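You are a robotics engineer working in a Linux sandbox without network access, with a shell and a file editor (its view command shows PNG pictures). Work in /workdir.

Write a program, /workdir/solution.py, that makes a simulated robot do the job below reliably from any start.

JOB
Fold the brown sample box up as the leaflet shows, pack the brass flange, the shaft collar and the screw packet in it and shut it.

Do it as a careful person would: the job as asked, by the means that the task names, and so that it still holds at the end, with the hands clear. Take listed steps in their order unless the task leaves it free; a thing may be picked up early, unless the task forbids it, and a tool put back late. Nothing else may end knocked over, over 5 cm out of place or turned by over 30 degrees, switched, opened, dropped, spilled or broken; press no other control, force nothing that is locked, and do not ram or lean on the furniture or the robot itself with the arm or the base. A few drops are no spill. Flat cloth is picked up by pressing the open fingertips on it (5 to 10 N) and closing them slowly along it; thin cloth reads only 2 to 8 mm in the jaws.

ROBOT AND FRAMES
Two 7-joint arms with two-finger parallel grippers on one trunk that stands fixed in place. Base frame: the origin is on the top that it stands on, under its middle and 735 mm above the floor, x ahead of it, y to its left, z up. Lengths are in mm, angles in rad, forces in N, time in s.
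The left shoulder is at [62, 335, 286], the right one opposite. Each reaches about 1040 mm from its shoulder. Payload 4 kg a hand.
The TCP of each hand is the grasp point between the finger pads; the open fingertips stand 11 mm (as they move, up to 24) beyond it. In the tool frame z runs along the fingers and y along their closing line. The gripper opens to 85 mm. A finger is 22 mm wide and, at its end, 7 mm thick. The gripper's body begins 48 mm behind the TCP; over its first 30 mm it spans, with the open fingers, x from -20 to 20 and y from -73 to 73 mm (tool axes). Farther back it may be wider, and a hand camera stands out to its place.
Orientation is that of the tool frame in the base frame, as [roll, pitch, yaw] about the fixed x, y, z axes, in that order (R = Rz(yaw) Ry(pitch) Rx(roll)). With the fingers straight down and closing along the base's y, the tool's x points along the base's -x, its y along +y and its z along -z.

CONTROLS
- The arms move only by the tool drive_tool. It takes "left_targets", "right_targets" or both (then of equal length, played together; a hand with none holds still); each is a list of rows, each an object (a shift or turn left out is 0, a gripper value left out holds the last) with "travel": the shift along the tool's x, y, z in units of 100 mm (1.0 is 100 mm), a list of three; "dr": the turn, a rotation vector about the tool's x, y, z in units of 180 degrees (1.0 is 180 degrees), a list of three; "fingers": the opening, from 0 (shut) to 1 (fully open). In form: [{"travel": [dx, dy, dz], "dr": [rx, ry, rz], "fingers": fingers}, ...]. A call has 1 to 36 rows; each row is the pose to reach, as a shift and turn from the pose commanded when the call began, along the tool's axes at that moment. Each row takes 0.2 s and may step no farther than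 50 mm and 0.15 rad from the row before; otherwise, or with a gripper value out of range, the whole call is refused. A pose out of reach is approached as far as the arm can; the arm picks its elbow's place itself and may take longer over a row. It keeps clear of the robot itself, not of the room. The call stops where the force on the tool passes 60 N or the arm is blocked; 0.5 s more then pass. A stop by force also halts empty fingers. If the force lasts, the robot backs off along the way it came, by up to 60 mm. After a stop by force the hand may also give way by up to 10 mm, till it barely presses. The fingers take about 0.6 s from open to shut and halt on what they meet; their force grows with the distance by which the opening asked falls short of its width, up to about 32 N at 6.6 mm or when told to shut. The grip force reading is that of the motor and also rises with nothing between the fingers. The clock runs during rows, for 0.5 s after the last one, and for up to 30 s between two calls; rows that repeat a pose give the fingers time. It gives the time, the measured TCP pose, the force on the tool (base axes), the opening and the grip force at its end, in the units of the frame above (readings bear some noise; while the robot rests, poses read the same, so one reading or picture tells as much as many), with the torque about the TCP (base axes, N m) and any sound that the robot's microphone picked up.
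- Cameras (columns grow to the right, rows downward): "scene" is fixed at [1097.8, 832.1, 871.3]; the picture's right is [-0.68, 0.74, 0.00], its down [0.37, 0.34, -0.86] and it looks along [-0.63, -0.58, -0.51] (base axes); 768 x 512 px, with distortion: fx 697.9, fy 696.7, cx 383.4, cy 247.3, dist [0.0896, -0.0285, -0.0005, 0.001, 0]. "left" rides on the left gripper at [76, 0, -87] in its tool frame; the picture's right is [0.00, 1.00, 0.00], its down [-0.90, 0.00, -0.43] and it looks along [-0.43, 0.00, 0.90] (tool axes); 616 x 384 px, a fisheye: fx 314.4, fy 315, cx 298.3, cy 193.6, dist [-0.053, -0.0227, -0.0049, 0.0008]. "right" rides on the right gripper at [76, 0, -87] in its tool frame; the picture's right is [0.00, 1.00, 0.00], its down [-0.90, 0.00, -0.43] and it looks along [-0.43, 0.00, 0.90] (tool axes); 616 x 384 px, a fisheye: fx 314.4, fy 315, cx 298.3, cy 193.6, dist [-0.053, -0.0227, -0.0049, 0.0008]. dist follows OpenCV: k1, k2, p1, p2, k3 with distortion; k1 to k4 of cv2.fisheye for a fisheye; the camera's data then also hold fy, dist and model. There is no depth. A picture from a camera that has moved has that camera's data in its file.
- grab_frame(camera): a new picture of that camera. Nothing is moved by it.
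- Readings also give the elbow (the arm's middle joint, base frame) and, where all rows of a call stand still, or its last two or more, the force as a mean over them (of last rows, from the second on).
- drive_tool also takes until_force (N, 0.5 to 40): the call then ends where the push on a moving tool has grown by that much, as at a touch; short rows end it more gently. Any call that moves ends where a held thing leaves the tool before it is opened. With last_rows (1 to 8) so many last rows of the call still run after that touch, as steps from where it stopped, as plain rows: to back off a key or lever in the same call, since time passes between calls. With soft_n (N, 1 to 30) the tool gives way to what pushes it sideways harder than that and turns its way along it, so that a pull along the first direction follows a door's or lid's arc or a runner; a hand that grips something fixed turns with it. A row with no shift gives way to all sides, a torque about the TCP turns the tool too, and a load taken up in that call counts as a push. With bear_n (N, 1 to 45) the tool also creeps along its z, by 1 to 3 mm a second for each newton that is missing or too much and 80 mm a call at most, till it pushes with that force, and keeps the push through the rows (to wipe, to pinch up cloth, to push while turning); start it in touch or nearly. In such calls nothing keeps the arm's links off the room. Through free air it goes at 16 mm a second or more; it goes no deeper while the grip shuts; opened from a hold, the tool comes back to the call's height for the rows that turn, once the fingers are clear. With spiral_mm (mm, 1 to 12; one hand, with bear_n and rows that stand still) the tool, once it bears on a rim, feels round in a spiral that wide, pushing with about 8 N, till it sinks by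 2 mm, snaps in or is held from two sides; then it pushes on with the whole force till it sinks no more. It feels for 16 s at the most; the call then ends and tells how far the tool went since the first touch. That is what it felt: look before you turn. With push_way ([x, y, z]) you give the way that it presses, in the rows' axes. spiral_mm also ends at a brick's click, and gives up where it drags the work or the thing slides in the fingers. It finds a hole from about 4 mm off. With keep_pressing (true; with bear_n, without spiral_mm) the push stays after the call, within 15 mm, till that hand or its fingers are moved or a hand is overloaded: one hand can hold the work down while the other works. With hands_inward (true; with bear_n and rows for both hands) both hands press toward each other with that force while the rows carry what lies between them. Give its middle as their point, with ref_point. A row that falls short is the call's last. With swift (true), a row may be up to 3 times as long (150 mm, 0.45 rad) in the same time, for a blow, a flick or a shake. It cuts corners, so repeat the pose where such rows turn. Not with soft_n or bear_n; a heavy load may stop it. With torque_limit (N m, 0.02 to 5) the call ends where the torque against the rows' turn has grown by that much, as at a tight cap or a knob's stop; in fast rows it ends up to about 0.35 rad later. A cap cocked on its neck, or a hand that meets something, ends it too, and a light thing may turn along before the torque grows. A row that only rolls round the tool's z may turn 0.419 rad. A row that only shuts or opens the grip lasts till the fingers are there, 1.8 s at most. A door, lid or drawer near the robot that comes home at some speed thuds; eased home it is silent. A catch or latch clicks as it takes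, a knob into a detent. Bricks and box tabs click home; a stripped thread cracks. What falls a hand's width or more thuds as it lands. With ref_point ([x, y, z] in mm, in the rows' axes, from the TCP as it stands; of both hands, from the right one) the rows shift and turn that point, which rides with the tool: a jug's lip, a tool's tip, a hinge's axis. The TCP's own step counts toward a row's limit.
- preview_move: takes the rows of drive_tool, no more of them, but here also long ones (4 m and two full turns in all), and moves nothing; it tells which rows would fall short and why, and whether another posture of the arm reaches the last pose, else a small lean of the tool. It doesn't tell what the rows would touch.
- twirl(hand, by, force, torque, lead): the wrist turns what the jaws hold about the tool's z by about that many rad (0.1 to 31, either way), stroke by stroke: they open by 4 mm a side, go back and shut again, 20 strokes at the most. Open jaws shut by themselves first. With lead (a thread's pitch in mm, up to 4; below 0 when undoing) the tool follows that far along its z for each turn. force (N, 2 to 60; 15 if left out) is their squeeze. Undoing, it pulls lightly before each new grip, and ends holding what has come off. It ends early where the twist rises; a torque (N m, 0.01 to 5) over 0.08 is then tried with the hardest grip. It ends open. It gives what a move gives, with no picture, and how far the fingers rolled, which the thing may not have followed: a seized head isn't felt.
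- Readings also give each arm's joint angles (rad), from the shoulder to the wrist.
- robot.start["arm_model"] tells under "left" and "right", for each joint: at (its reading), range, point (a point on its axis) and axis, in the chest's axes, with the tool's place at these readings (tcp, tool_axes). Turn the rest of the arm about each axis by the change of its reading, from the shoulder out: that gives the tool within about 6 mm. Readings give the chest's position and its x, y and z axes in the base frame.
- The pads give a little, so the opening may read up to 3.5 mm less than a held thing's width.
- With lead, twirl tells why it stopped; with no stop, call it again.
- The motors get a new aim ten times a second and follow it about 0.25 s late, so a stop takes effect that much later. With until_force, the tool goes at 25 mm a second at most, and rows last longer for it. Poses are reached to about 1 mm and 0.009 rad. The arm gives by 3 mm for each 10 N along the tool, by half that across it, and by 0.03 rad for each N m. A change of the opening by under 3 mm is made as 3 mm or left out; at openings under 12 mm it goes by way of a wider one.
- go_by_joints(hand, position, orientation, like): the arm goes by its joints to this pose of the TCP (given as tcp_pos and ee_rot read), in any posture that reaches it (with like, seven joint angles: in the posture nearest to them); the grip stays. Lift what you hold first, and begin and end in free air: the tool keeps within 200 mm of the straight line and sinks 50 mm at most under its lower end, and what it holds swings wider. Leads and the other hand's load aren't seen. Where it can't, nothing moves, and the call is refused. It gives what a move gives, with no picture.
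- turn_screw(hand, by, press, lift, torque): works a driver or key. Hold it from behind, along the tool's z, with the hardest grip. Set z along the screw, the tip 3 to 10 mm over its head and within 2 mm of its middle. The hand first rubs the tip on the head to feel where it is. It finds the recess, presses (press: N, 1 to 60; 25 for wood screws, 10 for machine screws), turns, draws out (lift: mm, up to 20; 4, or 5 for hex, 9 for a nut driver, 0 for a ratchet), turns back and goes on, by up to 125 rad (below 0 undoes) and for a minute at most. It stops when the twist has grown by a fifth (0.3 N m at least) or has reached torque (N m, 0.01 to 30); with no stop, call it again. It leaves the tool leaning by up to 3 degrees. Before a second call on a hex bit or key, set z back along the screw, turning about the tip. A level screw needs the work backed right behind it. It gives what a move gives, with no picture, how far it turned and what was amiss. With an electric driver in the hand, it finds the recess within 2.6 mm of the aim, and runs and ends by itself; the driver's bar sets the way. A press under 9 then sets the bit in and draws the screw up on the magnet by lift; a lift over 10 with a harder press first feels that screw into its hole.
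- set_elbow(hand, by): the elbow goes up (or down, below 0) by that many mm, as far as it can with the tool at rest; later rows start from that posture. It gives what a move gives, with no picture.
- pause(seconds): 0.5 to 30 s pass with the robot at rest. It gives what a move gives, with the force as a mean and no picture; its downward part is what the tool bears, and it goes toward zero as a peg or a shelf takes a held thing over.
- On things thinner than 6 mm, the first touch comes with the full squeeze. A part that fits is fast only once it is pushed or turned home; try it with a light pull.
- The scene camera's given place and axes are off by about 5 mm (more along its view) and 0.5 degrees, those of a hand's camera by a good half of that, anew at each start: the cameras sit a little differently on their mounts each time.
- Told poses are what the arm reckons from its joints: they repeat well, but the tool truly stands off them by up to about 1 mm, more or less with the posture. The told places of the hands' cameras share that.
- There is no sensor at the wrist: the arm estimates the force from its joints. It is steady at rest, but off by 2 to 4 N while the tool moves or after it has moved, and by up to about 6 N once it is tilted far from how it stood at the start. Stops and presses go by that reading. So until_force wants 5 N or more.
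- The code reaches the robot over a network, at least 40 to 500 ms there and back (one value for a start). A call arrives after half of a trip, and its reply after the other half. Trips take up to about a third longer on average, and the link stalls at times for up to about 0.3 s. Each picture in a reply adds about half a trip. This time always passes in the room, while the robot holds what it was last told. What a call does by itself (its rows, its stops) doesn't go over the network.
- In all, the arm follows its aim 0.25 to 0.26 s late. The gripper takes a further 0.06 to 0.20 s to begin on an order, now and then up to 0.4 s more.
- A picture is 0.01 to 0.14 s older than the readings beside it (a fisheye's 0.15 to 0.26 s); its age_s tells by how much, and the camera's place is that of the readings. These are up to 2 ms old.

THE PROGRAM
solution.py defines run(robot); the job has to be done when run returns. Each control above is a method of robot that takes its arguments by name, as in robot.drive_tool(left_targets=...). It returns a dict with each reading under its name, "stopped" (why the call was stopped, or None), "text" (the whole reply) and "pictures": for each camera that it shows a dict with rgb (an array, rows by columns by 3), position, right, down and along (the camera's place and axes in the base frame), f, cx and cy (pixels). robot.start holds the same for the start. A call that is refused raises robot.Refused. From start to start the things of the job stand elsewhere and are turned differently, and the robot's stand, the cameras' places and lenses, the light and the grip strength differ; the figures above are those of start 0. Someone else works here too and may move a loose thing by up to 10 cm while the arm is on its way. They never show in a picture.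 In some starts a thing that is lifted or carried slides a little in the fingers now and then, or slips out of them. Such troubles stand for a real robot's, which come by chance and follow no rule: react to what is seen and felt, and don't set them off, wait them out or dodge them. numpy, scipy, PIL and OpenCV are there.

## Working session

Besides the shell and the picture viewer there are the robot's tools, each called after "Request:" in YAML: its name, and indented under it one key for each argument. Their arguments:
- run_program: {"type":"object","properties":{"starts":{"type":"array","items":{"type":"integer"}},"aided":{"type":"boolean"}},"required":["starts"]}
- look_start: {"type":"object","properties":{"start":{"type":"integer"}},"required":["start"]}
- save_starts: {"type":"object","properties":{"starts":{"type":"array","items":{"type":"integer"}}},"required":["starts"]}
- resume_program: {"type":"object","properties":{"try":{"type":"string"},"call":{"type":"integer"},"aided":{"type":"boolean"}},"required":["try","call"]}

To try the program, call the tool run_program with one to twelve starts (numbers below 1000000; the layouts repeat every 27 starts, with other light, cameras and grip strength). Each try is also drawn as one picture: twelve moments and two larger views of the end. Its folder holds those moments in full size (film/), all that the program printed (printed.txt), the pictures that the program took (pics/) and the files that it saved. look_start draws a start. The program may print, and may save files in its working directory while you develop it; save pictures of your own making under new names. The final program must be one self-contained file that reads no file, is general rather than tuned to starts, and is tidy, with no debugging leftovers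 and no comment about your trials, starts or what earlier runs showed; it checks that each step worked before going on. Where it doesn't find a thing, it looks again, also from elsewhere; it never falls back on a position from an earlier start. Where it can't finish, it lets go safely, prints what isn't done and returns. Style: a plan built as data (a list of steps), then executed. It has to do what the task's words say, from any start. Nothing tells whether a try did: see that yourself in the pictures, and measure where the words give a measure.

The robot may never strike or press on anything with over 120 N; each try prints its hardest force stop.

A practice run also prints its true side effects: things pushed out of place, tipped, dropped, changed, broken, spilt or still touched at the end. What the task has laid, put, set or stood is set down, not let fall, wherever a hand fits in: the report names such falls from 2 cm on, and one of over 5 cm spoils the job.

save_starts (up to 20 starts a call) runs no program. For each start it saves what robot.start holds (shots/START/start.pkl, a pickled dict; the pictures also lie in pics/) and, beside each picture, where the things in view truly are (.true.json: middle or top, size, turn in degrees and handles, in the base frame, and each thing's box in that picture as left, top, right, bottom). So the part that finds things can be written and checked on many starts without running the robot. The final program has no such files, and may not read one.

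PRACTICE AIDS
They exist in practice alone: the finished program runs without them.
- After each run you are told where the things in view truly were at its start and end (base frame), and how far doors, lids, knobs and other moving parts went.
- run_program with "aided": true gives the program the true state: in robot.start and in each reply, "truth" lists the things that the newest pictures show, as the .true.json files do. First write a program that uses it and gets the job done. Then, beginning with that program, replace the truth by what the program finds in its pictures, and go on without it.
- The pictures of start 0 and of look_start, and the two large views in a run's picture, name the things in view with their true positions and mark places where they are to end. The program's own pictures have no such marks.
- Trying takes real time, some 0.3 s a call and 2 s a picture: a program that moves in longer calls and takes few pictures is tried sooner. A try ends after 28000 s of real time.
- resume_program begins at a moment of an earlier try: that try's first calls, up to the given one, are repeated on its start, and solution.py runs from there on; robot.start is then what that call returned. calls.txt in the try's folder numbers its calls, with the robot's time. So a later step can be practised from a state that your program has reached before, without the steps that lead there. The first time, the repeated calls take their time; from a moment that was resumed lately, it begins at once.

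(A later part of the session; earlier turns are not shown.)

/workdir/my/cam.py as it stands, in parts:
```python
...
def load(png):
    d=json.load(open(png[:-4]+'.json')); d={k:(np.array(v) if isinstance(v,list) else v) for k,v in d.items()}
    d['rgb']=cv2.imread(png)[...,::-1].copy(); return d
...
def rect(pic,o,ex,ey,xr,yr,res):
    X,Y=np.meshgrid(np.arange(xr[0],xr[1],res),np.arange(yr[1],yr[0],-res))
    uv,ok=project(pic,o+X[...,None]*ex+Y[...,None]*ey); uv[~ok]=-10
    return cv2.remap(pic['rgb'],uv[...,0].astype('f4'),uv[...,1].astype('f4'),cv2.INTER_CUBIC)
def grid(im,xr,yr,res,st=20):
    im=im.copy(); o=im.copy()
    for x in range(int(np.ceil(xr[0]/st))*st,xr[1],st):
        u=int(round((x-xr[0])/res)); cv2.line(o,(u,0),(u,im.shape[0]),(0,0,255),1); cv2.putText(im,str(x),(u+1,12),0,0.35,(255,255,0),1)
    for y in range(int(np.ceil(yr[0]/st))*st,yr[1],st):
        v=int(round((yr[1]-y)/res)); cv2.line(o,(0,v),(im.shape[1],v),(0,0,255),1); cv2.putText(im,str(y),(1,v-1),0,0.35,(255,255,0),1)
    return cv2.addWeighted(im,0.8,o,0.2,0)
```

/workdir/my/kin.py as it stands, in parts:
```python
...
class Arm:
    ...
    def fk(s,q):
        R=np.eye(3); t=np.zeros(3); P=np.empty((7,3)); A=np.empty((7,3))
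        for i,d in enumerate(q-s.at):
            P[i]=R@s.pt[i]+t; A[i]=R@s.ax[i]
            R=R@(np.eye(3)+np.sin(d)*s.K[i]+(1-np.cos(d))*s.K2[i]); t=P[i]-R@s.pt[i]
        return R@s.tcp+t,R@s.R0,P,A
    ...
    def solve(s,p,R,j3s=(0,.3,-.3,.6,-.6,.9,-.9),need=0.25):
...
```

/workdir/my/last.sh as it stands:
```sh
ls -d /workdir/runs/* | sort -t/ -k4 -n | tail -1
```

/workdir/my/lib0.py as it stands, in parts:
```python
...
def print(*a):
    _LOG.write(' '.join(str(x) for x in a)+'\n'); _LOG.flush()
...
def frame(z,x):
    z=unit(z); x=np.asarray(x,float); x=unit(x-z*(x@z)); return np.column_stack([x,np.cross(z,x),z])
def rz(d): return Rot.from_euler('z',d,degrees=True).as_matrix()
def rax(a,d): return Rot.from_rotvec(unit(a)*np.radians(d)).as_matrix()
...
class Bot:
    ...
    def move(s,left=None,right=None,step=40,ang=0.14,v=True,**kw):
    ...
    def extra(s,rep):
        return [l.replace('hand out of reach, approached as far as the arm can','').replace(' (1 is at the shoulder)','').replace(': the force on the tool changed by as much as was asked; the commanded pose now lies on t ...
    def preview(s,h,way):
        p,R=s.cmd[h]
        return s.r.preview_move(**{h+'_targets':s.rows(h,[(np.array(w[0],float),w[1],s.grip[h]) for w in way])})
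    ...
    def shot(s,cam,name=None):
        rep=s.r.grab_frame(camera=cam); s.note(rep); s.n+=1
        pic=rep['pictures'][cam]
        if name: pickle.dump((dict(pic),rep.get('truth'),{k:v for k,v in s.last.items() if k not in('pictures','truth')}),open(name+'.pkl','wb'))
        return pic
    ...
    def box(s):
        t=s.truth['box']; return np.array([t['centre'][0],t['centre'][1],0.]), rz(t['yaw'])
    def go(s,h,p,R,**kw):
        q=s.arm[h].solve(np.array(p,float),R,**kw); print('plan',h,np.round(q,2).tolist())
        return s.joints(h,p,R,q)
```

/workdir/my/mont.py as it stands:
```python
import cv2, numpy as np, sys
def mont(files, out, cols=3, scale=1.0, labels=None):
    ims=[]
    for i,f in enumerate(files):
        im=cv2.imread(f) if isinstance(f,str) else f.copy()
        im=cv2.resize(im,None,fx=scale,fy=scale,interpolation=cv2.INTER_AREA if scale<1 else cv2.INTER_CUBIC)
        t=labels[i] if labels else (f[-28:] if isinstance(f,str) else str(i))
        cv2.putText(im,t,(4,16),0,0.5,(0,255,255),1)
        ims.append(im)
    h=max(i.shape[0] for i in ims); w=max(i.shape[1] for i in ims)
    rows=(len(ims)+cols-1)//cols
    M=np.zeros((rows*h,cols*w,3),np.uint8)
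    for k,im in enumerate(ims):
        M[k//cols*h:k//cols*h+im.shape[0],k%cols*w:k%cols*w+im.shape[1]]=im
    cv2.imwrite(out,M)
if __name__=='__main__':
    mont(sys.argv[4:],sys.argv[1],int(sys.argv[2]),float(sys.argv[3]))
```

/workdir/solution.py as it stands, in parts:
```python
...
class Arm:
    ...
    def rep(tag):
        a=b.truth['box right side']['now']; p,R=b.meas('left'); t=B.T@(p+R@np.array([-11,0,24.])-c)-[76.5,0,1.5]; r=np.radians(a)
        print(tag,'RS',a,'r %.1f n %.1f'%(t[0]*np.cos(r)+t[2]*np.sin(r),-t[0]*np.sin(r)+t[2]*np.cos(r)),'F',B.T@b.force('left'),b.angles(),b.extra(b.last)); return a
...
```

Request:
run_program:
  starts: [20]
  aided: true

```text
start 20: the program ran to its end; ended at 123 s after 35 calls; force stops 0; side effects: sample box is still touched; picture: runs/010_start20/film.png
truly, at the start (base frame, mm): brown sample box middle [234.0, -3.0, 2.0], turned 85.0 degrees; brass flange middle [256.0, -243.0, 9.0], turned 132.0 degrees; brown sample box inside top [232.0, -3.0, 3.0], turned 85.0 degrees; shaft collar middle [142.0, -176.0, 9.0], turned -160.0 degrees; screw packet middle [85.0, 182.0, 9.0], turned 123.0 degrees; brown sample box right front ear middle [329.0, 87.0, 2.0], turned to -0.0 degrees (shut 90.0, open 0.0); brown sample box inner wall middle [369.0, -16.0, 2.0], turned to -0.0 degrees (shut 90.0, open 0.0); brown sample box wall top middle [344.0, -13.0, 2.0], turned to -0.0 degrees (shut 90.0, open 0.0); brown sample box front wall middle [318.0, -11.0, 2.0], turned to -0.0 degrees (shut 90.0, open 0.0); brown sample box right side middle [243.0, 95.0, 2.0], turned to -0.0 degrees (shut 90.0, open 0.0); brown sample box left front ear middle [311.0, -110.0, 2.0], turned to -0.0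 degrees (shut 90.0, open 0.0); brown sample box right back ear middle [160.0, 103.0, 2.0], turned to 0.0 degrees (shut 90.0, open 0.0); brown sample box left side middle [225.0, -102.0, 2.0], turned to -0.0 degrees (shut 90.0, open 0.0); brown sample box back wall middle [150.0, 4.0, 2.0], turned to -0.0 degrees (shut 90.0, open 0.0); brown sample box left back ear middle [142.0, -94.0, 2.0], turned to 0.0 degrees (shut 90.0, open 0.0); brown sample box right lid wing middle [77.0, 100.0, 2.0], turned to 0.0 degrees (shut 90.0, open 0.0)
truly, at the end (base frame, mm): brown sample box middle [234.0, 0.0, 1.0], turned 85.0 degrees; brass flange middle [256.0, -243.0, 9.0], turned 132.0 degrees; brown sample box inside top [232.0, 0.0, 3.0], turned 85.0 degrees; shaft collar middle [142.0, -176.0, 9.0], turned -160.0 degrees; screw packet middle [85.0, 182.0, 9.0], turned 123.0 degrees; brown sample box right side middle [241.0, 84.0, 23.0], turned to 70.3 degrees (shut 90.0, open 0.0); brown sample box front wall middle [318.0, -7.0, 2.0], turned to 0.0 degrees (shut 90.0, open 0.0); brown sample box back wall middle [150.0, 7.0, 2.0], turned to 0.1 degrees (shut 90.0, open 0.0); brown sample box right front ear middle [328.0, 76.0, 23.0], turned to -0.0 degrees (shut 90.0, open 0.0); brown sample box wall top middle [344.0, -9.0, 2.0], turned to -0.0 degrees (shut 90.0, open 0.0); brown sample box left side middle [226.0, -99.0, 2.0], turned to 0.1 degrees (shut 90.0, open 0.0); brown sample box right back ear middle [158.0, 91.0, 23.0], turned to 0.0 degrees (shut 90.0, open 0.0); brown sample box inner wall middle [369.0, -12.0, 2.0], turned to -0.0 degrees (shut 90.0, open 0.0); brown sample box left front ear middle [312.0, -106.0, 2.0], turned to -0.0 degrees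 (shut 90.0, open 0.0); brown sample box left back ear middle [142.0, -91.0, 2.0], turned to 0.1 degrees (shut 90.0, open 0.0); brown sample box lid middle [72.0, 14.0, 2.0], turned to -0.1 degrees (shut 90.0, open 0.0)
truly, parts that move: brown sample box right front ear turns from 90 (shut) to 0 (open) degrees: -0 at the start, -0 to -0 on the way, -0 at the end; brown sample box inner wall turns from 90 (shut) to 0 (open) degrees: -0 at the start, -0 to -0 on the way, -0 at the end; brown sample box wall top turns from 90 (shut) to 0 (open) degrees: -0 at the start, -0 to -0 on the way, -0 at the end; brown sample box front wall turns from 90 (shut) to 0 (open) degrees: -0 at the start, -0 to -0 on the way, 0 at the end; brown sample box right side turns from 90 (shut) to 0 (open) degrees: -0 at the start, -0 to 132 on the way, 70.3 at the end; brown sample box left front ear turns from 90 (shut) to 0 (open) degrees: -0 at the start, -0 to -0 on the way, -0 at the end; brown sample box right back ear turns from 90 (shut) to 0 (open) degrees: 0 at the start, 0 to 0.1 on the way, 0 at the end; brown sample box left side turns from 90 (shut) to 0 (open) degrees: -0 at the start, -0 to 0.1 on the way, 0.1 at the end
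```

```bash
cd /workdir; cat $(my/last.sh)/log.txt
```

```text
plan left [0.72, 0.15, -0.0, 2.3, -0.0, 0.69, -2.2]
#2 joints left [258.3 155.1 150.4] [0.771, 0.148, 0.058, 2.3, -0.01, 0.689, -2.19] None 
plan right [0.59, 0.08, 0.0, 2.51, -0.8, 0.42, -1.52]
#3 joints right [ 234.9 -103.5  150.5] [0.637, 0.079, 0.059, 2.513, -0.817, 0.428, -1.506] None 
#5 r [  2.6 -10.2  28.7] err [ 1.4 -0.2 -3.7]  F [-10   1  24] o0   |234,-3,2 85/0
== strong
pre RS 0.0 r 45.7 n -1.7 F [16.4 -5.   6. ]  |234,-3,2 85/0 
5 RS 1.0 r 45.5 n -1.6 F [15.3 -5.2 -0.2] RS=1 |234,-3,2 85/0 
10 RS 5.2 r 45.4 n -1.8 F [14.7 -3.9 -2. ] RS=5 |234,-3,2 85/0 
15 RS 9.4 r 45.0 n -1.8 F [13.9 -3.4 -2.1] RS=9 |234,-3,2 85/0 
20 RS 13.5 r 45.0 n -1.8 F [13.6 -3.5 -1.2] RS=14 |234,-3,2 85/0 
25 RS 17.8 r 45.0 n -1.8 F [14.9 -3.7 -0.2] RS=18 |234,-3,2 85/0 
30 RS 21.9 r 44.8 n -1.9 F [15.6 -3.2  1.8] RS=22 |234,-3,2 85/0 
40 RS 32.3 r 44.7 n -1.9 F [15.9 -3.   5.8] RS=32 |234,-3,1 85/0 
50 RS 41.4 r 44.8 n -1.6 F [16.9 -2.8  9.3] RS=41 |234,-3,1 85/0 
off RS 16.9 r 50.4 n 32.5 F [ 1.6 -1.2  0.1] RS=17 |234,-3,2 85/0 
45 RS 50.7 r 37.3 n -8.6 F [8.6 0.1 3.7] RS=51 |234,-3,1 85/0 
back RS 23.2 r 60.8 n 15.0 F [ 0.4 -2.8  0.4] RS=23 |234,-2,2 85/0 
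60 RS 65.0 r 34.9 n -7.3 F [ 4.4 -1.3 -1.2] RS=65 |234,-2,2 85/0 
back RS 31.3 r 62.6 n 6.1 F [-0.4 -1.8  0.6] RS=31 |234,-2,2 85/0 
75 RS 78.2 r 34.1 n -5.2 F [ 3.6 -0.4 -1. ] RS=78 |234,-2,2 85/0 
back RS 38.3 r 63.1 n -0.9 F [ 0.9 -0.7 -0.2] RS=38 |234,-2,2 85/0 
90 RS 90.2 r 33.8 n -3.2 F [ 5.4 -0.7 -1.3] RS=90 |234,-2,2 85/0 
back RS 45.0 r 63.0 n -8.4 F [ 0.7 -1.5 -1. ] RS=45 |234,-2,2 85/0 
100 RS 101.2 r 38.8 n -3.3 F [2.5 0.2 0.1] RS=101 |234,-1,2 85/0 
back RS 52.5 r 60.9 n -16.3 F [-0.1 -0.7  1.6] RS=52 |234,-1,2 85/0 
110 RS 111.8 r 39.1 n -3.5 F [ 3.5 -0.6  2.4] RS=112 |234,-1,2 85/0 
back RS 57.9 r 58.9 n -22.2 F [ 0.  -0.1  1.3] RS=58 |234,-1,2 85/0 
120 RS 121.8 r 39.0 n -3.5 F [ 4.  -1.8  0.1] RS=122 |234,-1,2 85/0 
back RS 63.7 r 56.5 n -27.6 F [ 0.2  0.2 -0.5] RS=64 |234,-1,2 85/0 
135 RS 132.0 r 40.2 n -3.4 F [10.6  0.2  7.5] RS=132 |234,-1,1 85/0 
back RS 70.3 r 52.6 n -34.4 F [ 1.  -0.7 -0.5] RS=70 |234,-1,1 85/0 
RS=70 |234,0,1 85/0
```

```bash
cd /workdir
python3 - <<'E'
import sys; sys.path.insert(0,'my')
from cam import *; from mont import mont
ims=[]
for i in range(27):
    p=load(f'shots/{i}/pics/000_scene.png')
    im=rect(p,np.zeros(3),np.array([0,-1.,0]),np.array([1.,0,0]),(-750,750),(-400,600),4)
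    im=grid(im,(-750,750),(-400,600),4,200)
    for y in(-330,0,330): cv2.circle(im,(int((750-y)/4),int((600-(60 if y else 0))/4)),11,(255,0,0),1)
    ims.append(im[...,::-1])
mont(ims,'my/a.png',5,1)
E
```

```text
(no output)
```

View /workdir/my/a.png

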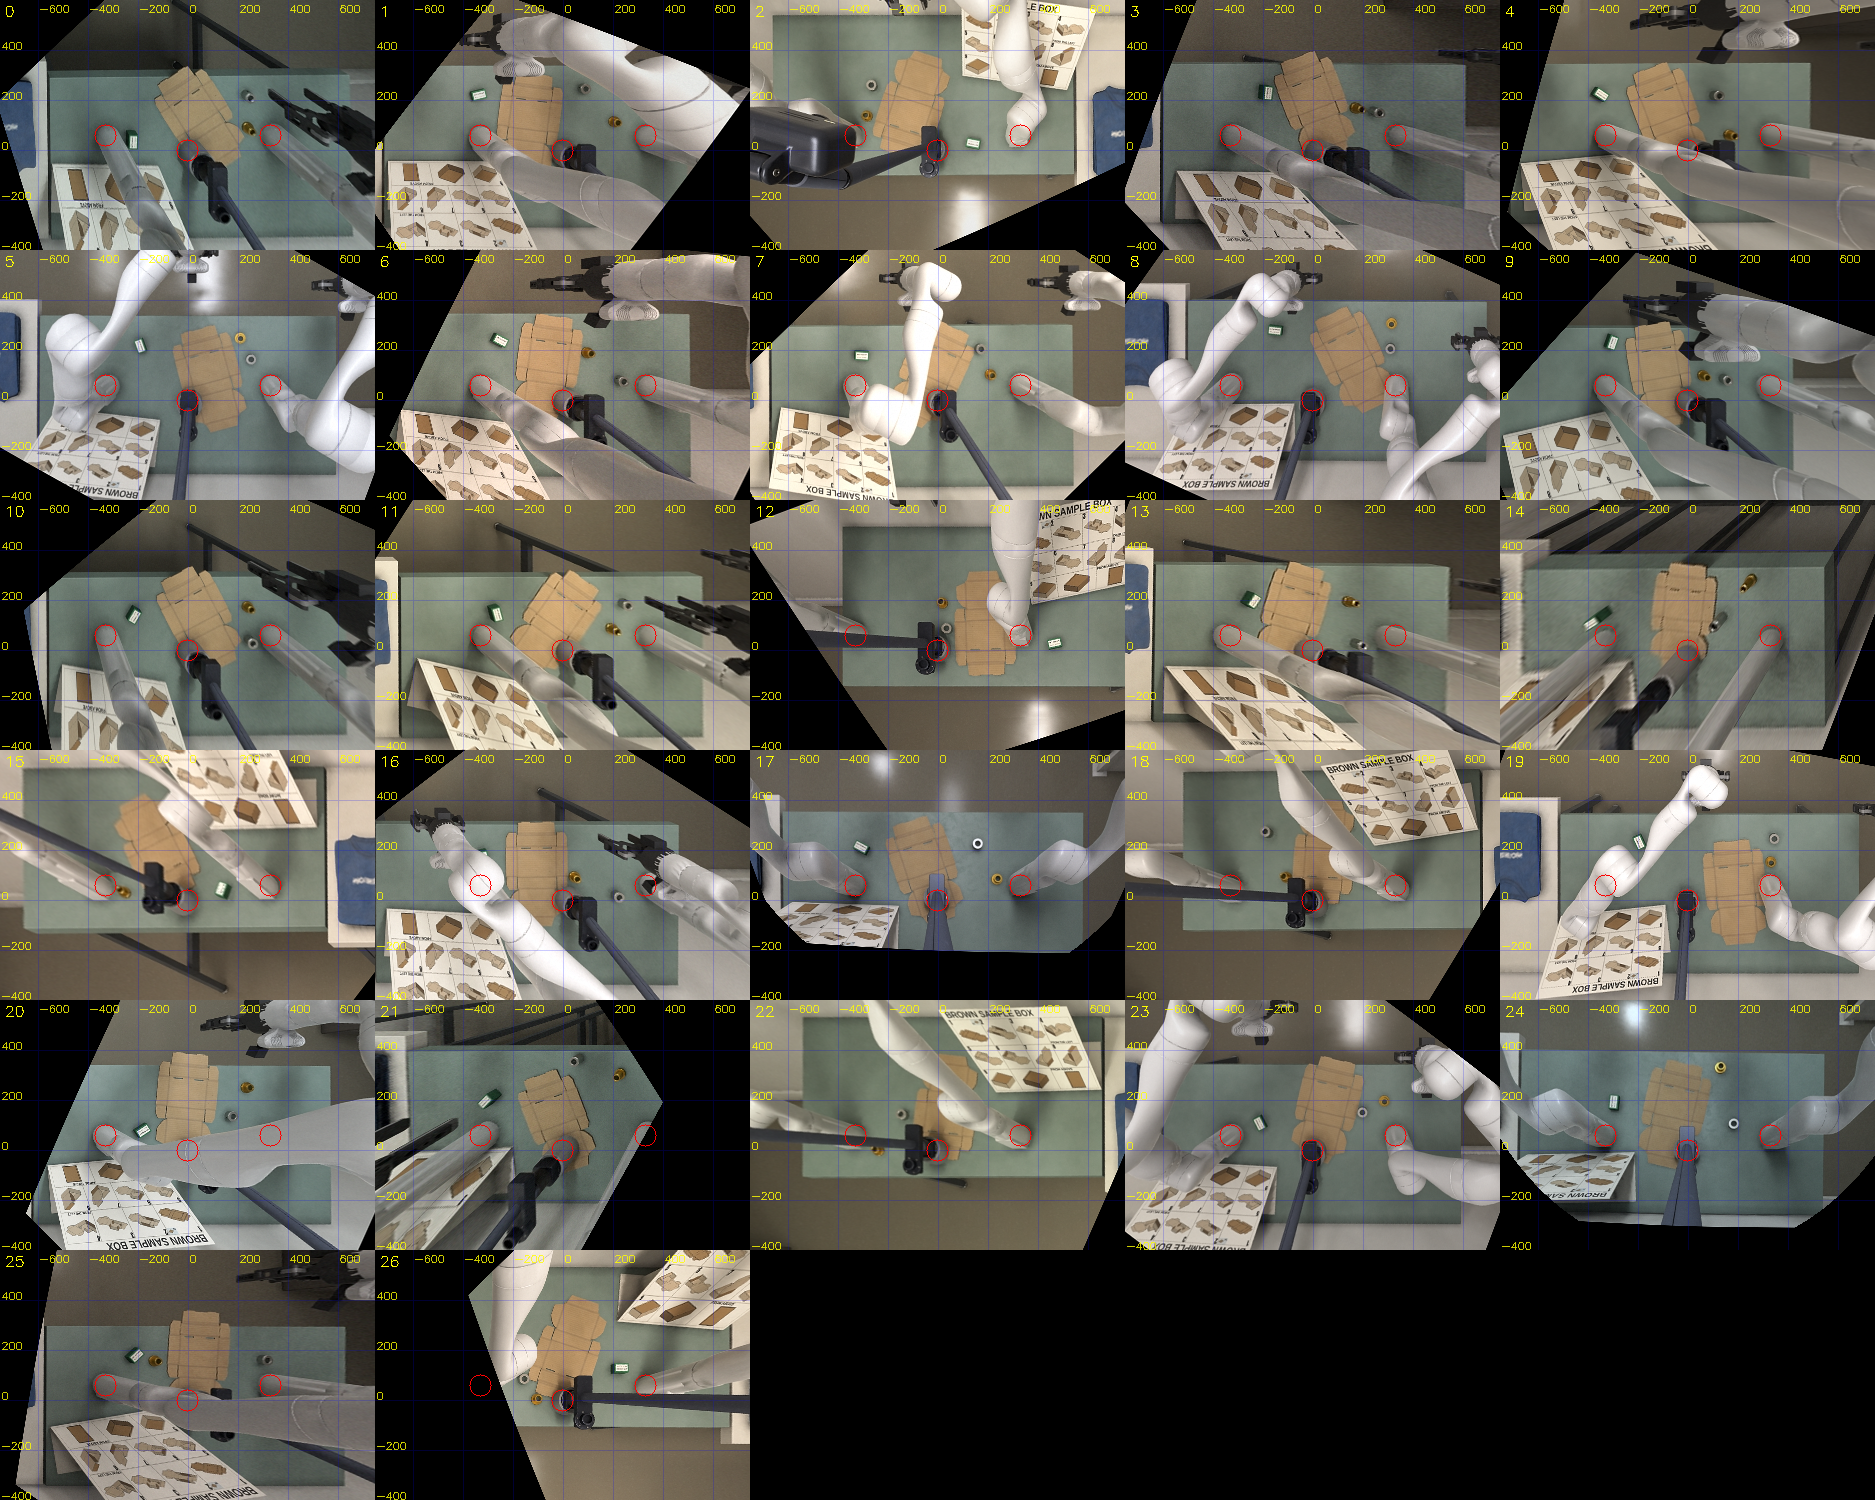

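```bash
cd /workdir; cat > my/e7.py <<'E'
def camlook(cam,look,up):
    R=frame(look,up); R=rax(R[:,1],25.5)@R
    return np.array(cam,float)-R@np.array([76,0,-87]),R
def run(robot):
    b=Bot(robot)
    c,B=b.box()
    P=np.array([480,-100,200.])
    b.go('left',*camlook((480,330,280),(0,-1,0),(0,0,1)))
    for i,(yaw,f) in enumerate([(0,0),(0,1),(90,0),(90,1)]):
        R=rz(yaw)@frame([0,0,-1],[1,0,0])
        if f==0: b.go('right',P,R)
        b.move(right=[(P,R,f),(P,R,f),(P,R,f),(P,R,f)]); b.shot('left',f'h{i}')
    b.move(right=[((400,-300,250),None)])
    b.go('left',*camlook((100,250,230),(-0.25,-1,-0.3),(0,0,1))); b.shot('left','pole')
    b.go('left',(300,50,150),frame([0,0,-1],[1,0,0]))
    for name,xd in (('camfront',[1,0,0]),('camleft',[0.1,1,0]),('camright',[0,-1,0])):
        R=frame([0,0,-1],xd); b.move(left=[((300,0,150),R,0)],v=0)
        for z in (26,70,150):
            print(name,z,b.preview('left',[((200,0,z),R),((0,0,z),R)])['text'][:150])
    # drag test
    R=frame([0,0,-1],[1,0,0]); W=lambda x,y,z: c+B@np.array([x,y,z],float)
    b.move(left=[(W(0,0,40),R,1),(W(0,0,17),R,1)],v=0)
    b.move(left=[(None,),(None,),(None,)],bear_n=10)
    p=b.cmd['left'][0]
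    b.move(left=[(p+[20,0,0],R)],bear_n=10,step=10)
    b.move(left=[(p+[20,0,0],rz(-30)@R)],bear_n=10,ang=0.07)
    b.move(left=[(p+[-20,0,0],rz(0)@R)],ang=0.07,step=10)
    b.move(left=[(p+[-60,0,0],rz(0)@R)],ang=0.07,step=10)
    b.move(left=[(p+[0,0,0],rz(-10)@R)],ang=0.14,step=30)
    b.shot('left')
E
cat my/lib0.py my/kin.py my/e7.py > solution.py
```

```text
(no output)
```

Request:
run_program:
  starts: [20]
  aided: true

```text
start 20: the program crashed; ended at 0 s after 1 calls; force stops 0; side effects: none; picture: runs/011_start20/film.png
truly, at the start (base frame, mm): brown sample box middle [234.0, -3.0, 2.0], turned 85.0 degrees; brass flange middle [256.0, -243.0, 9.0], turned 132.0 degrees; brown sample box inside top [232.0, -3.0, 3.0], turned 85.0 degrees; shaft collar middle [142.0, -176.0, 9.0], turned -160.0 degrees; screw packet middle [85.0, 182.0, 9.0], turned 123.0 degrees; brown sample box right front ear middle [329.0, 87.0, 2.0], turned to -0.0 degrees (shut 90.0, open 0.0); brown sample box inner wall middle [369.0, -16.0, 2.0], turned to -0.0 degrees (shut 90.0, open 0.0); brown sample box wall top middle [344.0, -13.0, 2.0], turned to -0.0 degrees (shut 90.0, open 0.0); brown sample box front wall middle [318.0, -11.0, 2.0], turned to -0.0 degrees (shut 90.0, open 0.0); brown sample box right side middle [243.0, 95.0, 2.0], turned to -0.0 degrees (shut 90.0, open 0.0); brown sample box left front ear middle [311.0, -110.0, 2.0], turned to -0.0 degrees (shut 90.0, open 0.0); brown sample box right back ear middle [160.0, 103.0, 2.0], turned to 0.0 degrees (shut 90.0, open 0.0); brown sample box left side middle [225.0, -102.0, 2.0], turned to -0.0 degrees (shut 90.0, open 0.0); brown sample box back wall middle [150.0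, 4.0, 2.0], turned to -0.0 degrees (shut 90.0, open 0.0); brown sample box left back ear middle [142.0, -94.0, 2.0], turned to 0.0 degrees (shut 90.0, open 0.0); brown sample box right lid wing middle [77.0, 100.0, 2.0], turned to 0.0 degrees (shut 90.0, open 0.0)
truly, at the end (base frame, mm): brown sample box middle [234.0, -3.0, 2.0], turned 85.0 degrees; brass flange middle [256.0, -243.0, 9.0], turned 132.0 degrees; brown sample box inside top [232.0, -3.0, 3.0], turned 85.0 degrees; shaft collar middle [142.0, -176.0, 9.0], turned -160.0 degrees; screw packet middle [85.0, 182.0, 9.0], turned 123.0 degrees; brown sample box right front ear middle [329.0, 87.0, 2.0], turned to -0.0 degrees (shut 90.0, open 0.0); brown sample box inner wall middle [369.0, -16.0, 2.0], turned to -0.0 degrees (shut 90.0, open 0.0); brown sample box wall top middle [344.0, -13.0, 2.0], turned to -0.0 degrees (shut 90.0, open 0.0); brown sample box front wall middle [318.0, -11.0, 2.0], turned to -0.0 degrees (shut 90.0, open 0.0); brown sample box right side middle [243.0, 95.0, 2.0], turned to -0.0 degrees (shut 90.0, open 0.0); brown sample box left front ear middle [311.0, -110.0, 2.0], turned to -0.0 degrees (shut 90.0, open 0.0); brown sample box right back ear middle [160.0, 103.0, 2.0], turned to 0.0 degrees (shut 90.0, open 0.0); brown sample box left side middle [225.0, -102.0, 2.0], turned to -0.0 degrees (shut 90.0, open 0.0); brown sample box back wall middle [150.0, 4.0, 2.0], turned to -0.0 degrees (shut 90.0, open 0.0); brown sample box left back ear middle [142.0, -94.0, 2.0], turned to 0.0 degrees (shut 90.0, open 0.0); brown sample box right lid wing middle [77.0, 100.0, 2.0], turned to 0.0 degrees (shut 90.0, open 0.0)
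truly, parts that move: brown sample box right front ear turns from 90 (shut) to 0 (open) degrees: -0 at the start, -0 to -0 on the way, -0 at the end; brown sample box inner wall turns from 90 (shut) to 0 (open) degrees: -0 at the start, -0 to -0 on the way, -0 at the end; brown sample box wall top turns from 90 (shut) to 0 (open) degrees: -0 at the start, -0 to -0 on the way, -0 at the end; brown sample box front wall turns from 90 (shut) to 0 (open) degrees: -0 at the start, -0 to -0 on the way, -0 at the end; brown sample box right side turns from 90 (shut) to 0 (open) degrees: -0 at the start, -0 to -0 on the way, -0 at the end; brown sample box left front ear turns from 90 (shut) to 0 (open) degrees: -0 at the start, -0 to -0 on the way, -0 at the end; brown sample box right back ear turns from 90 (shut) to 0 (open) degrees: 0 at the start, 0 to 0 on the way, 0 at the end; brown sample box left side turns from 90 (shut) to 0 (open) degrees: -0 at the start, -0 to -0 on the way, -0 at the end
Traceback (most recent call last):
  File "solution.py", line 126, in run
    b.go('left',*camlook((480,330,280),(0,-1,0),(0,0,1)))
    ~~~~^^^^^^^^^^^^^^^^^^^^^^^^^^^^^^^^^^^^^^^^^^^^^^^^^
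  File "solution.py", line 80, in go
    return s.joints(h,p,R,q)
           ~~~~~~~~^^^^^^^^^
  File "solution.py", line 65, in joints
    rep=s.r.go_by_joints(hand=h,position=[float(a) for a in p],orientation=Rot.from_matrix(R).as_euler('xyz').tolist(),**kw); s.note(rep); s.n+=1
Refused: it found no way there; nothing moved
```

```bash
cd /workdir; d=$(my/last.sh); tail -16 $d/log.txt; python3 - <<E
import sys,pickle; sys.path.insert(0,'my')
from cam import *; from mont import mont
from scipy.spatial.transform import Rotation as Rot
ims=[]
for i in range(4):
    pic,_,l=pickle.load(open(f'$d/h{i}.pkl','rb')); R=Rot.from_euler('xyz',l['right_ee_rot']).as_matrix()
    ex=R[:,0] if i<2 else R[:,1]
    ims.append(grid(rect(pic,np.array(l['right_tcp_pos']),ex,-R[:,2],(-120,120),(-40,260),0.55),(-120,120),(-40,260),0.55)[...,::-1])
pic,_,l=pickle.load(open(f'$d/pole.pkl','rb'))
ims.append(grid(rect(pic,np.zeros(3),np.array([1.,0,0]),np.array([0,0,1.]),(-120,120),(-20,280),0.55),(-120,120),(-20,280),0.55)[...,::-1])
mont([cv2.convertScaleAbs(i,alpha=1.5) for i in ims],'my/a.png',5,1)
E
```

```text
plan left [-0.78, 1.37, -0.6, 1.72, -1.0, 1.58, 2.72]Traceback (most recent call last):
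  File "<stdin>", line 6, in <module>
FileNotFoundError: [Errno 2] No such file or directory: '/workdir/runs/011_start20/h0.pkl'
```

View /workdir/my/a.png

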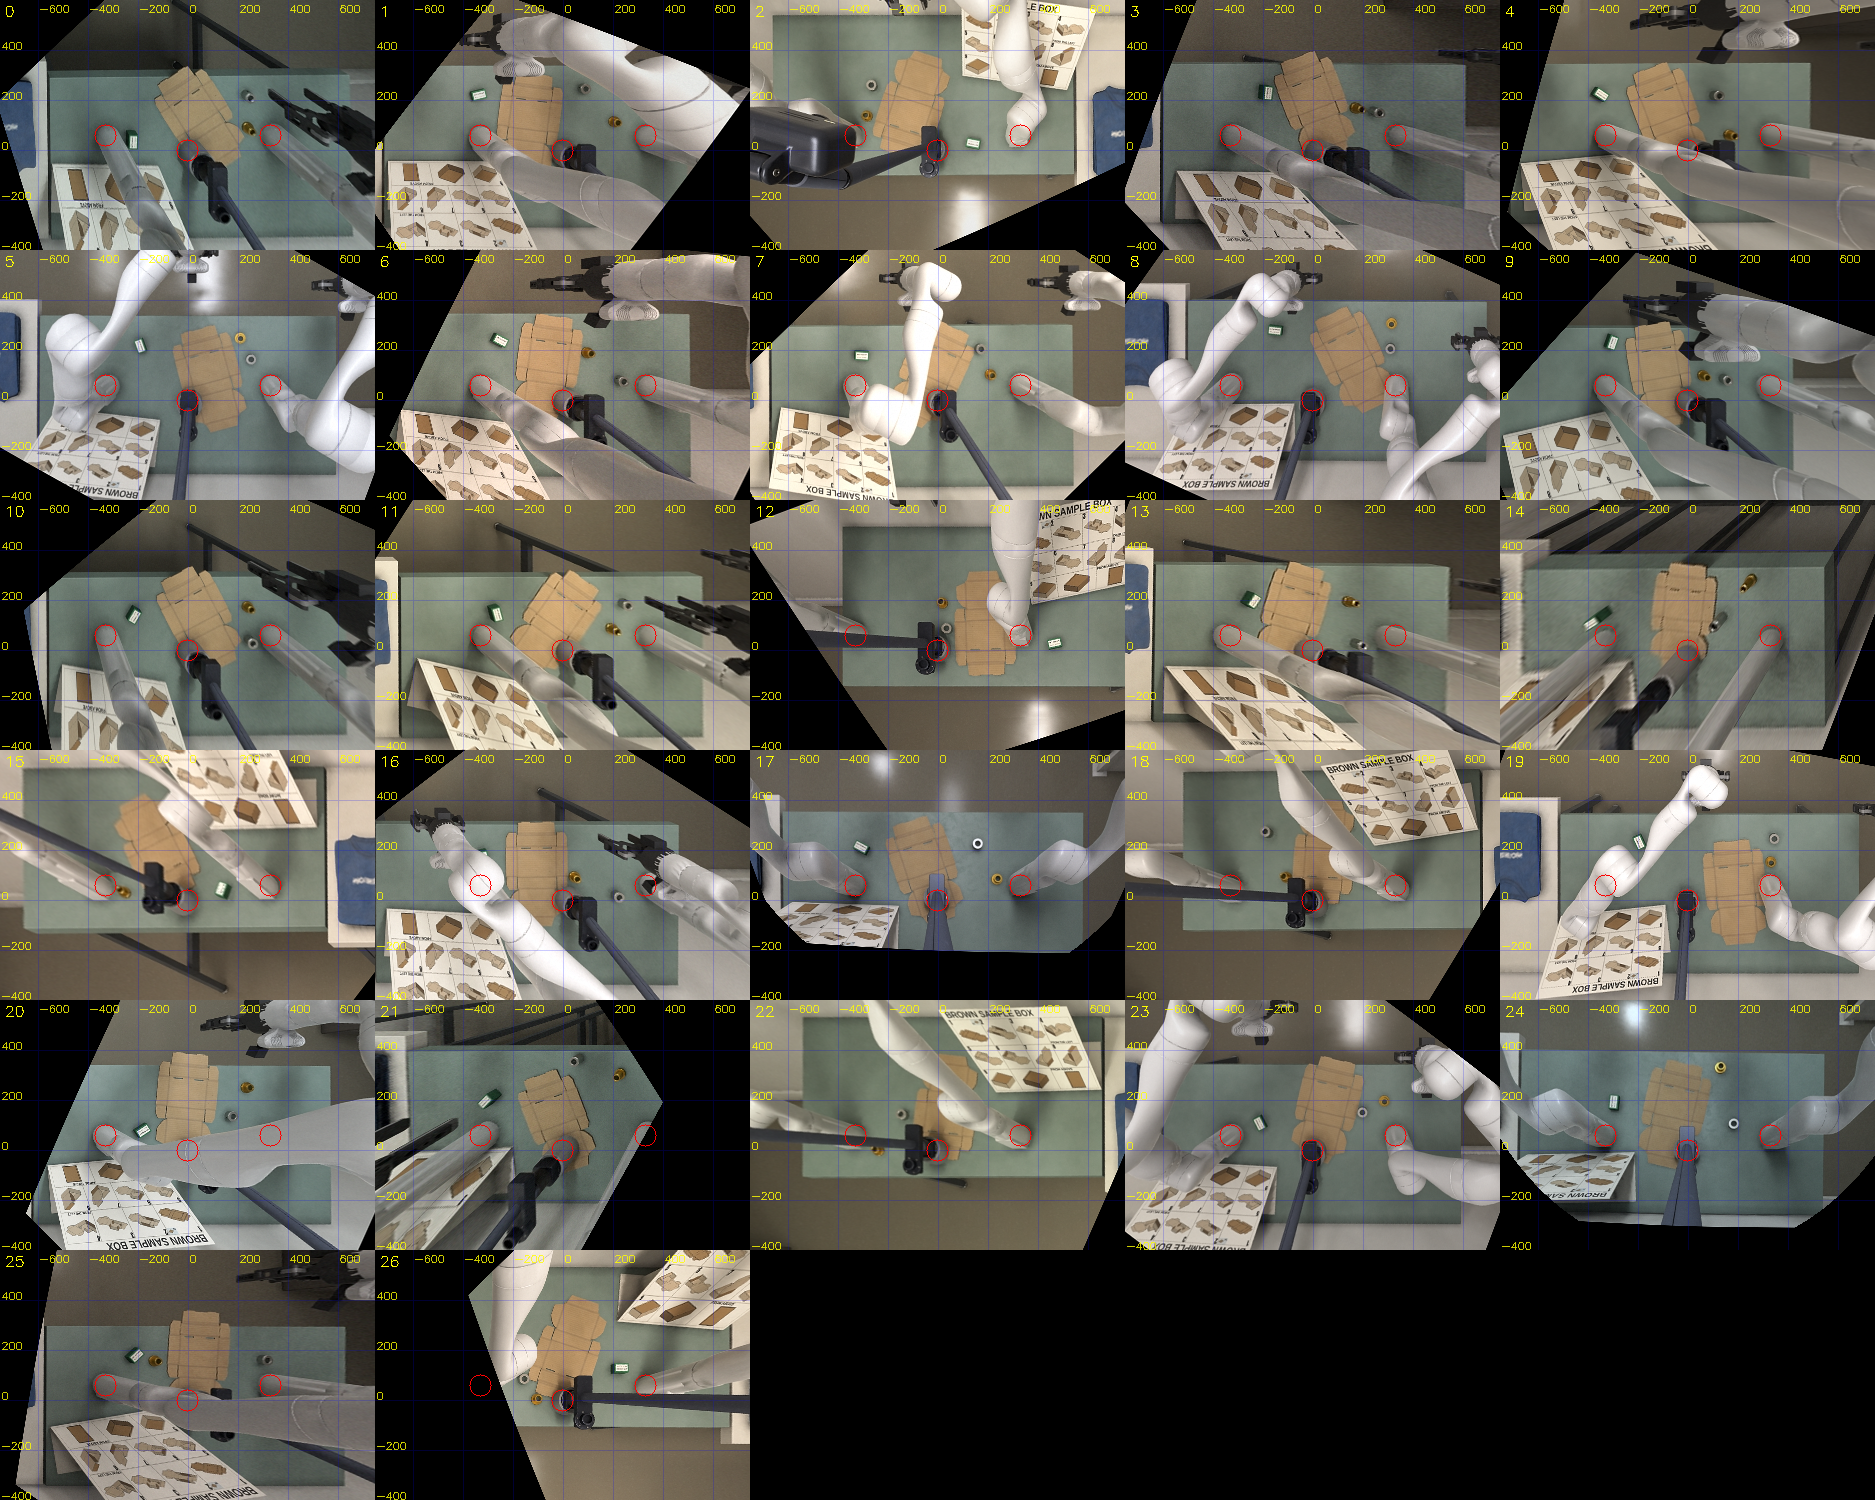

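```bash
cd /workdir; python3 - <<'E'
s=open('my/lib0.py').read()
s=s[:s.index("    def go(s,h")]+'''    def go(s,h,p,R,**kw):
        A=s.arm[h]; q=A.solve(np.array(p,float),R,**kw); q0=np.array(s.last[h+'_joint angles'])
        n=int(np.abs(q-q0).max()/0.1)+2; p0=s.cmd[h][0]; way=[]
        for t in np.linspace(0,1,n)[1:]:
            c,C,_,_=A.fk(q0+(q-q0)*t); c[2]=max(c[2],min(p0[2],p[2])); way.append((c,C))
        way[-1]=(p,R); rep=s.move(**{h:way},v=0,step=48,ang=0.148)
        print('go',h,np.round(q,2).tolist(),np.round(rep[h+'_joint angles'],2).tolist(),s.extra(rep)); return rep
'''
open('my/lib0.py','w').write(s)
s=open('my/e7.py').read()
s=s.replace("P=np.array([480,-100,200.])","P=np.array([450,-150,200.])").replace("camlook((480,330,280),(0,-1,0),(0,0,1))","camlook((450,200,330),(0,-1,-0.15),(0,0,1))").replace("camlook((100,250,230),(-0.25,-1,-0.3),(0,0,1))","camlook((280,200,250),(-0.8,-0.6,-0.5),(0,0,1))")
open('my/e7.py','w').write(s)
E
cat my/lib0.py my/kin.py my/e7.py > solution.py
```

```text
(no output)
```

Request:
run_program:
  starts: [20]
  aided: true

```text
start 20: the program ran to its end; ended at 77 s after 37 calls; force stops 0; side effects: sample box is still touched; picture: runs/012_start20/film.png
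truly, at the start (base frame, mm): brown sample box middle [234.0, -3.0, 2.0], turned 85.0 degrees; brass flange middle [256.0, -243.0, 9.0], turned 132.0 degrees; brown sample box inside top [232.0, -3.0, 3.0], turned 85.0 degrees; shaft collar middle [142.0, -176.0, 9.0], turned -160.0 degrees; screw packet middle [85.0, 182.0, 9.0], turned 123.0 degrees; brown sample box right front ear middle [329.0, 87.0, 2.0], turned to -0.0 degrees (shut 90.0, open 0.0); brown sample box inner wall middle [369.0, -16.0, 2.0], turned to -0.0 degrees (shut 90.0, open 0.0); brown sample box wall top middle [344.0, -13.0, 2.0], turned to -0.0 degrees (shut 90.0, open 0.0); brown sample box front wall middle [318.0, -11.0, 2.0], turned to -0.0 degrees (shut 90.0, open 0.0); brown sample box right side middle [243.0, 95.0, 2.0], turned to -0.0 degrees (shut 90.0, open 0.0); brown sample box left front ear middle [311.0, -110.0, 2.0], turned to -0.0 degrees (shut 90.0, open 0.0); brown sample box right back ear middle [160.0, 103.0, 2.0], turned to 0.0 degrees (shut 90.0, open 0.0); brown sample box left side middle [225.0, -102.0, 2.0], turned to -0.0 degrees (shut 90.0, open 0.0); brown sample box back wall middle [150.0, 4.0, 2.0], turned to -0.0 degrees (shut 90.0, open 0.0); brown sample box left back ear middle [142.0, -94.0, 2.0], turned to 0.0 degrees (shut 90.0, open 0.0); brown sample box right lid wing middle [77.0, 100.0, 2.0], turned to 0.0 degrees (shut 90.0, open 0.0)
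truly, at the end (base frame, mm): brown sample box middle [223.0, -3.0, 2.0], turned 89.0 degrees; brass flange middle [256.0, -243.0, 9.0], turned 132.0 degrees; brown sample box inside top [222.0, -3.0, 3.0], turned 89.0 degrees; shaft collar middle [142.0, -176.0, 9.0], turned -160.0 degrees; screw packet middle [85.0, 182.0, 9.0], turned 123.0 degrees; brown sample box front wall middle [308.0, -4.0, 2.0], turned to 0.0 degrees (shut 90.0, open 0.0); brown sample box back wall middle [139.0, -1.0, 2.0], turned to 0.0 degrees (shut 90.0, open 0.0); brown sample box right side middle [225.0, 97.0, 2.0], turned to 0.4 degrees (shut 90.0, open 0.0); brown sample box left side middle [222.0, -102.0, 2.0], turned to 0.3 degrees (shut 90.0, open 0.0); brown sample box wall top middle [334.0, -4.0, 2.0], turned to 0.0 degrees (shut 90.0, open 0.0); brown sample box right front ear middle [311.0, 95.0, 2.0], turned to 0.2 degrees (shut 90.0, open 0.0); brown sample box left front ear middle [309.0, -103.0, 2.0], turned to 0.2 degrees (shut 90.0, open 0.0); brown sample box inner wall middle [359.0, -4.0, 2.0], turned to 0.0 degrees (shut 90.0, open 0.0); brown sample box right back ear middle [141.0, 97.0, 2.0], turned to 0.4 degrees (shut 90.0, open 0.0); brown sample box left back ear middle [138.0, -100.0, 2.0], turned to 0.3 degrees (shut 90.0, open 0.0); brown sample box lid middle [60.0, 0.0, 2.0], turned to -0.0 degrees (shut 90.0, open 0.0)
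truly, parts that move: brown sample box right front ear turns from 90 (shut) to 0 (open) degrees: -0 at the start, -0 to 0.2 on the way, 0.2 at the end; brown sample box inner wall turns from 90 (shut) to 0 (open) degrees: -0 at the start, -0 to -0 on the way, 0 at the end; brown sample box wall top turns from 90 (shut) to 0 (open) degrees: -0 at the start, -0 to -0 on the way, 0 at the end; brown sample box front wall turns from 90 (shut) to 0 (open) degrees: -0 at the start, -0 to -0 on the way, 0 at the end; brown sample box right side turns from 90 (shut) to 0 (open) degrees: -0 at the start, -0 to 0.4 on the way, 0.4 at the end; brown sample box left front ear turns from 90 (shut) to 0 (open) degrees: -0 at the start, -0 to 0.2 on the way, 0.2 at the end; brown sample box right back ear turns from 90 (shut) to 0 (open) degrees: 0 at the start, 0 to 0.4 on the way, 0.4 at the end; brown sample box left side turns from 90 (shut) to 0 (open) degrees: -0 at the start, -0 to 0.3 on the way, 0.3 at the end
```

```bash
cd /workdir; d=$(my/last.sh); cat $d/log.txt; rm my/a.png; python3 - <<E
import sys,pickle; sys.path.insert(0,'my')
from cam import *; from mont import mont
from scipy.spatial.transform import Rotation as Rot
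ims=[]
for i in range(4):
    pic,_,l=pickle.load(open(f'$d/h{i}.pkl','rb')); R=Rot.from_euler('xyz',l['right_ee_rot']).as_matrix()
    ex=R[:,0] if i<2 else R[:,1]
    ims.append(grid(rect(pic,np.array(l['right_tcp_pos']),ex,-R[:,2],(-120,120),(-40,260),0.55),(-120,120),(-40,260),0.55)[...,::-1])
mont([cv2.convertScaleAbs(i,alpha=1.5) for i in ims],'my/a.png',4,1)
E
```

```text
go left [-0.75, 1.33, -0.9, 1.99, -1.09, 1.07, 2.79] [-0.61, 1.18, -0.66, 1.99, -1.23, 1.31, 2.9] 
go right [0.43, 0.39, 0.0, 1.73, -0.0, 1.02, -0.43] [0.75, 0.41, 0.44, 1.74, -0.2, 1.03, -0.23] 
#4 r [ 449.7 -149.8  199.2]   F [ 0 -1  2] o0   |234,-3,2 85/0
#6 r [ 449.8 -149.8  199.2]   F [ 0 -1  2] o85   |234,-3,2 85/0
go right [0.43, 0.39, 0.0, 1.73, -0.0, 1.02, 1.14] [0.49, 0.39, 0.08, 1.73, -0.04, 1.01, 1.17] 
#9 r [ 449.9 -149.7  199.6]   F [1 0 2] o0   |234,-3,2 85/0
#11 r [ 449.9 -149.7  199.6]   F [1 0 2] o85   |234,-3,2 85/0
#13 r [ 399.9 -300.1  249.9]   F [0 0 1] o85   |234,-3,2 85/0
go left [-0.43, 1.2, -0.6, 1.96, -0.38, 1.36, 2.61] [-0.34, 1.14, -0.45, 1.97, -0.46, 1.42, 2.74] 
go left [0.86, 0.35, 0.0, 2.0, -0.0, 0.79, -0.86] [1.21, 0.37, 0.46, 2.01, -0.22, 0.81, -0.63] 
camfront 26 left hand would fall short: row 2 (row 2: the arm would meet the robot's body; short by 70.0 mm and 0.0 rad; no clear posture reaches the last pose fr
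camfront 70 left hand would fall short: row 2 (row 2: the arm would meet the robot's body; short by 65.0 mm and 0.0 rad; no clear posture reaches the last pose fr
camfront 150 left hand would fall short: row 2 (row 2: the arm would meet the robot's body; short by 40.0 mm and 0.0 rad; no clear posture reaches the last pose fr
camleft 26 left hand would fall short: row 2 (row 2: the arm would meet the robot's body; short by 95.0 mm and 0.0 rad; no clear posture reaches the last pose fr
camleft 70 left hand would fall short: row 2 (row 2: the arm would meet the robot's body; short by 73.0 mm and 0.0 rad; no clear posture reaches the last pose fr
camleft 150 left hand would fall short: row 2 (row 2: the arm would meet the robot's body; short by 53.0 mm and 0.0 rad; no clear posture reaches the last pose fr
camright 26 left hand would fall short: row 2 (row 2: the arm would meet the robot's body; short by 95.0 mm and 0.0 rad; no clear posture reaches the last pose fr
camright 70 left hand would fall short: row 2 (row 2: the arm would meet the robot's body; short by 73.0 mm and 0.0 rad; no clear posture reaches the last pose fr
camright 150 left hand would fall short: row 2 (row 2: the arm would meet the robot's body; short by 52.0 mm and 0.0 rad; no clear posture reaches the last pose fr
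#22 l [234.1  -3.2  13.5] err [ 0.1 -0.2 -3.5]  F [ 1  2 10] o86   |234,-3,2 85/0
#23 l [251.8  -3.6  13.1] err [-2.3 -0.4 -0.4]  F [-4  1 11] o86   |248,-5,2 84/0
#24 l [257.8  -5.2  13. ] err [ 3.7 -2.  -0.5]  F [ 3 -1  8] o86   |248,-4,2 84/0
#25 l [214.1  -1.   12.3] err [ 0.   2.2 -1.2]  F [3 2 7] o86   |220,-2,2 93/0
#26 l [174.   -0.6  11.4] err [-0.1  2.6 -2.1]  F [4 0 8] o87   |185,-2,2 93/0
#27 l [231.7  -1.2  12.7] err [-2.4  2.  -0.8]  F [1 1 4] o86 ['stopped in row 2 (left hand): the held thing left the tool; the commanded pose is now the measured one']  |223,-3,2 89/0
```

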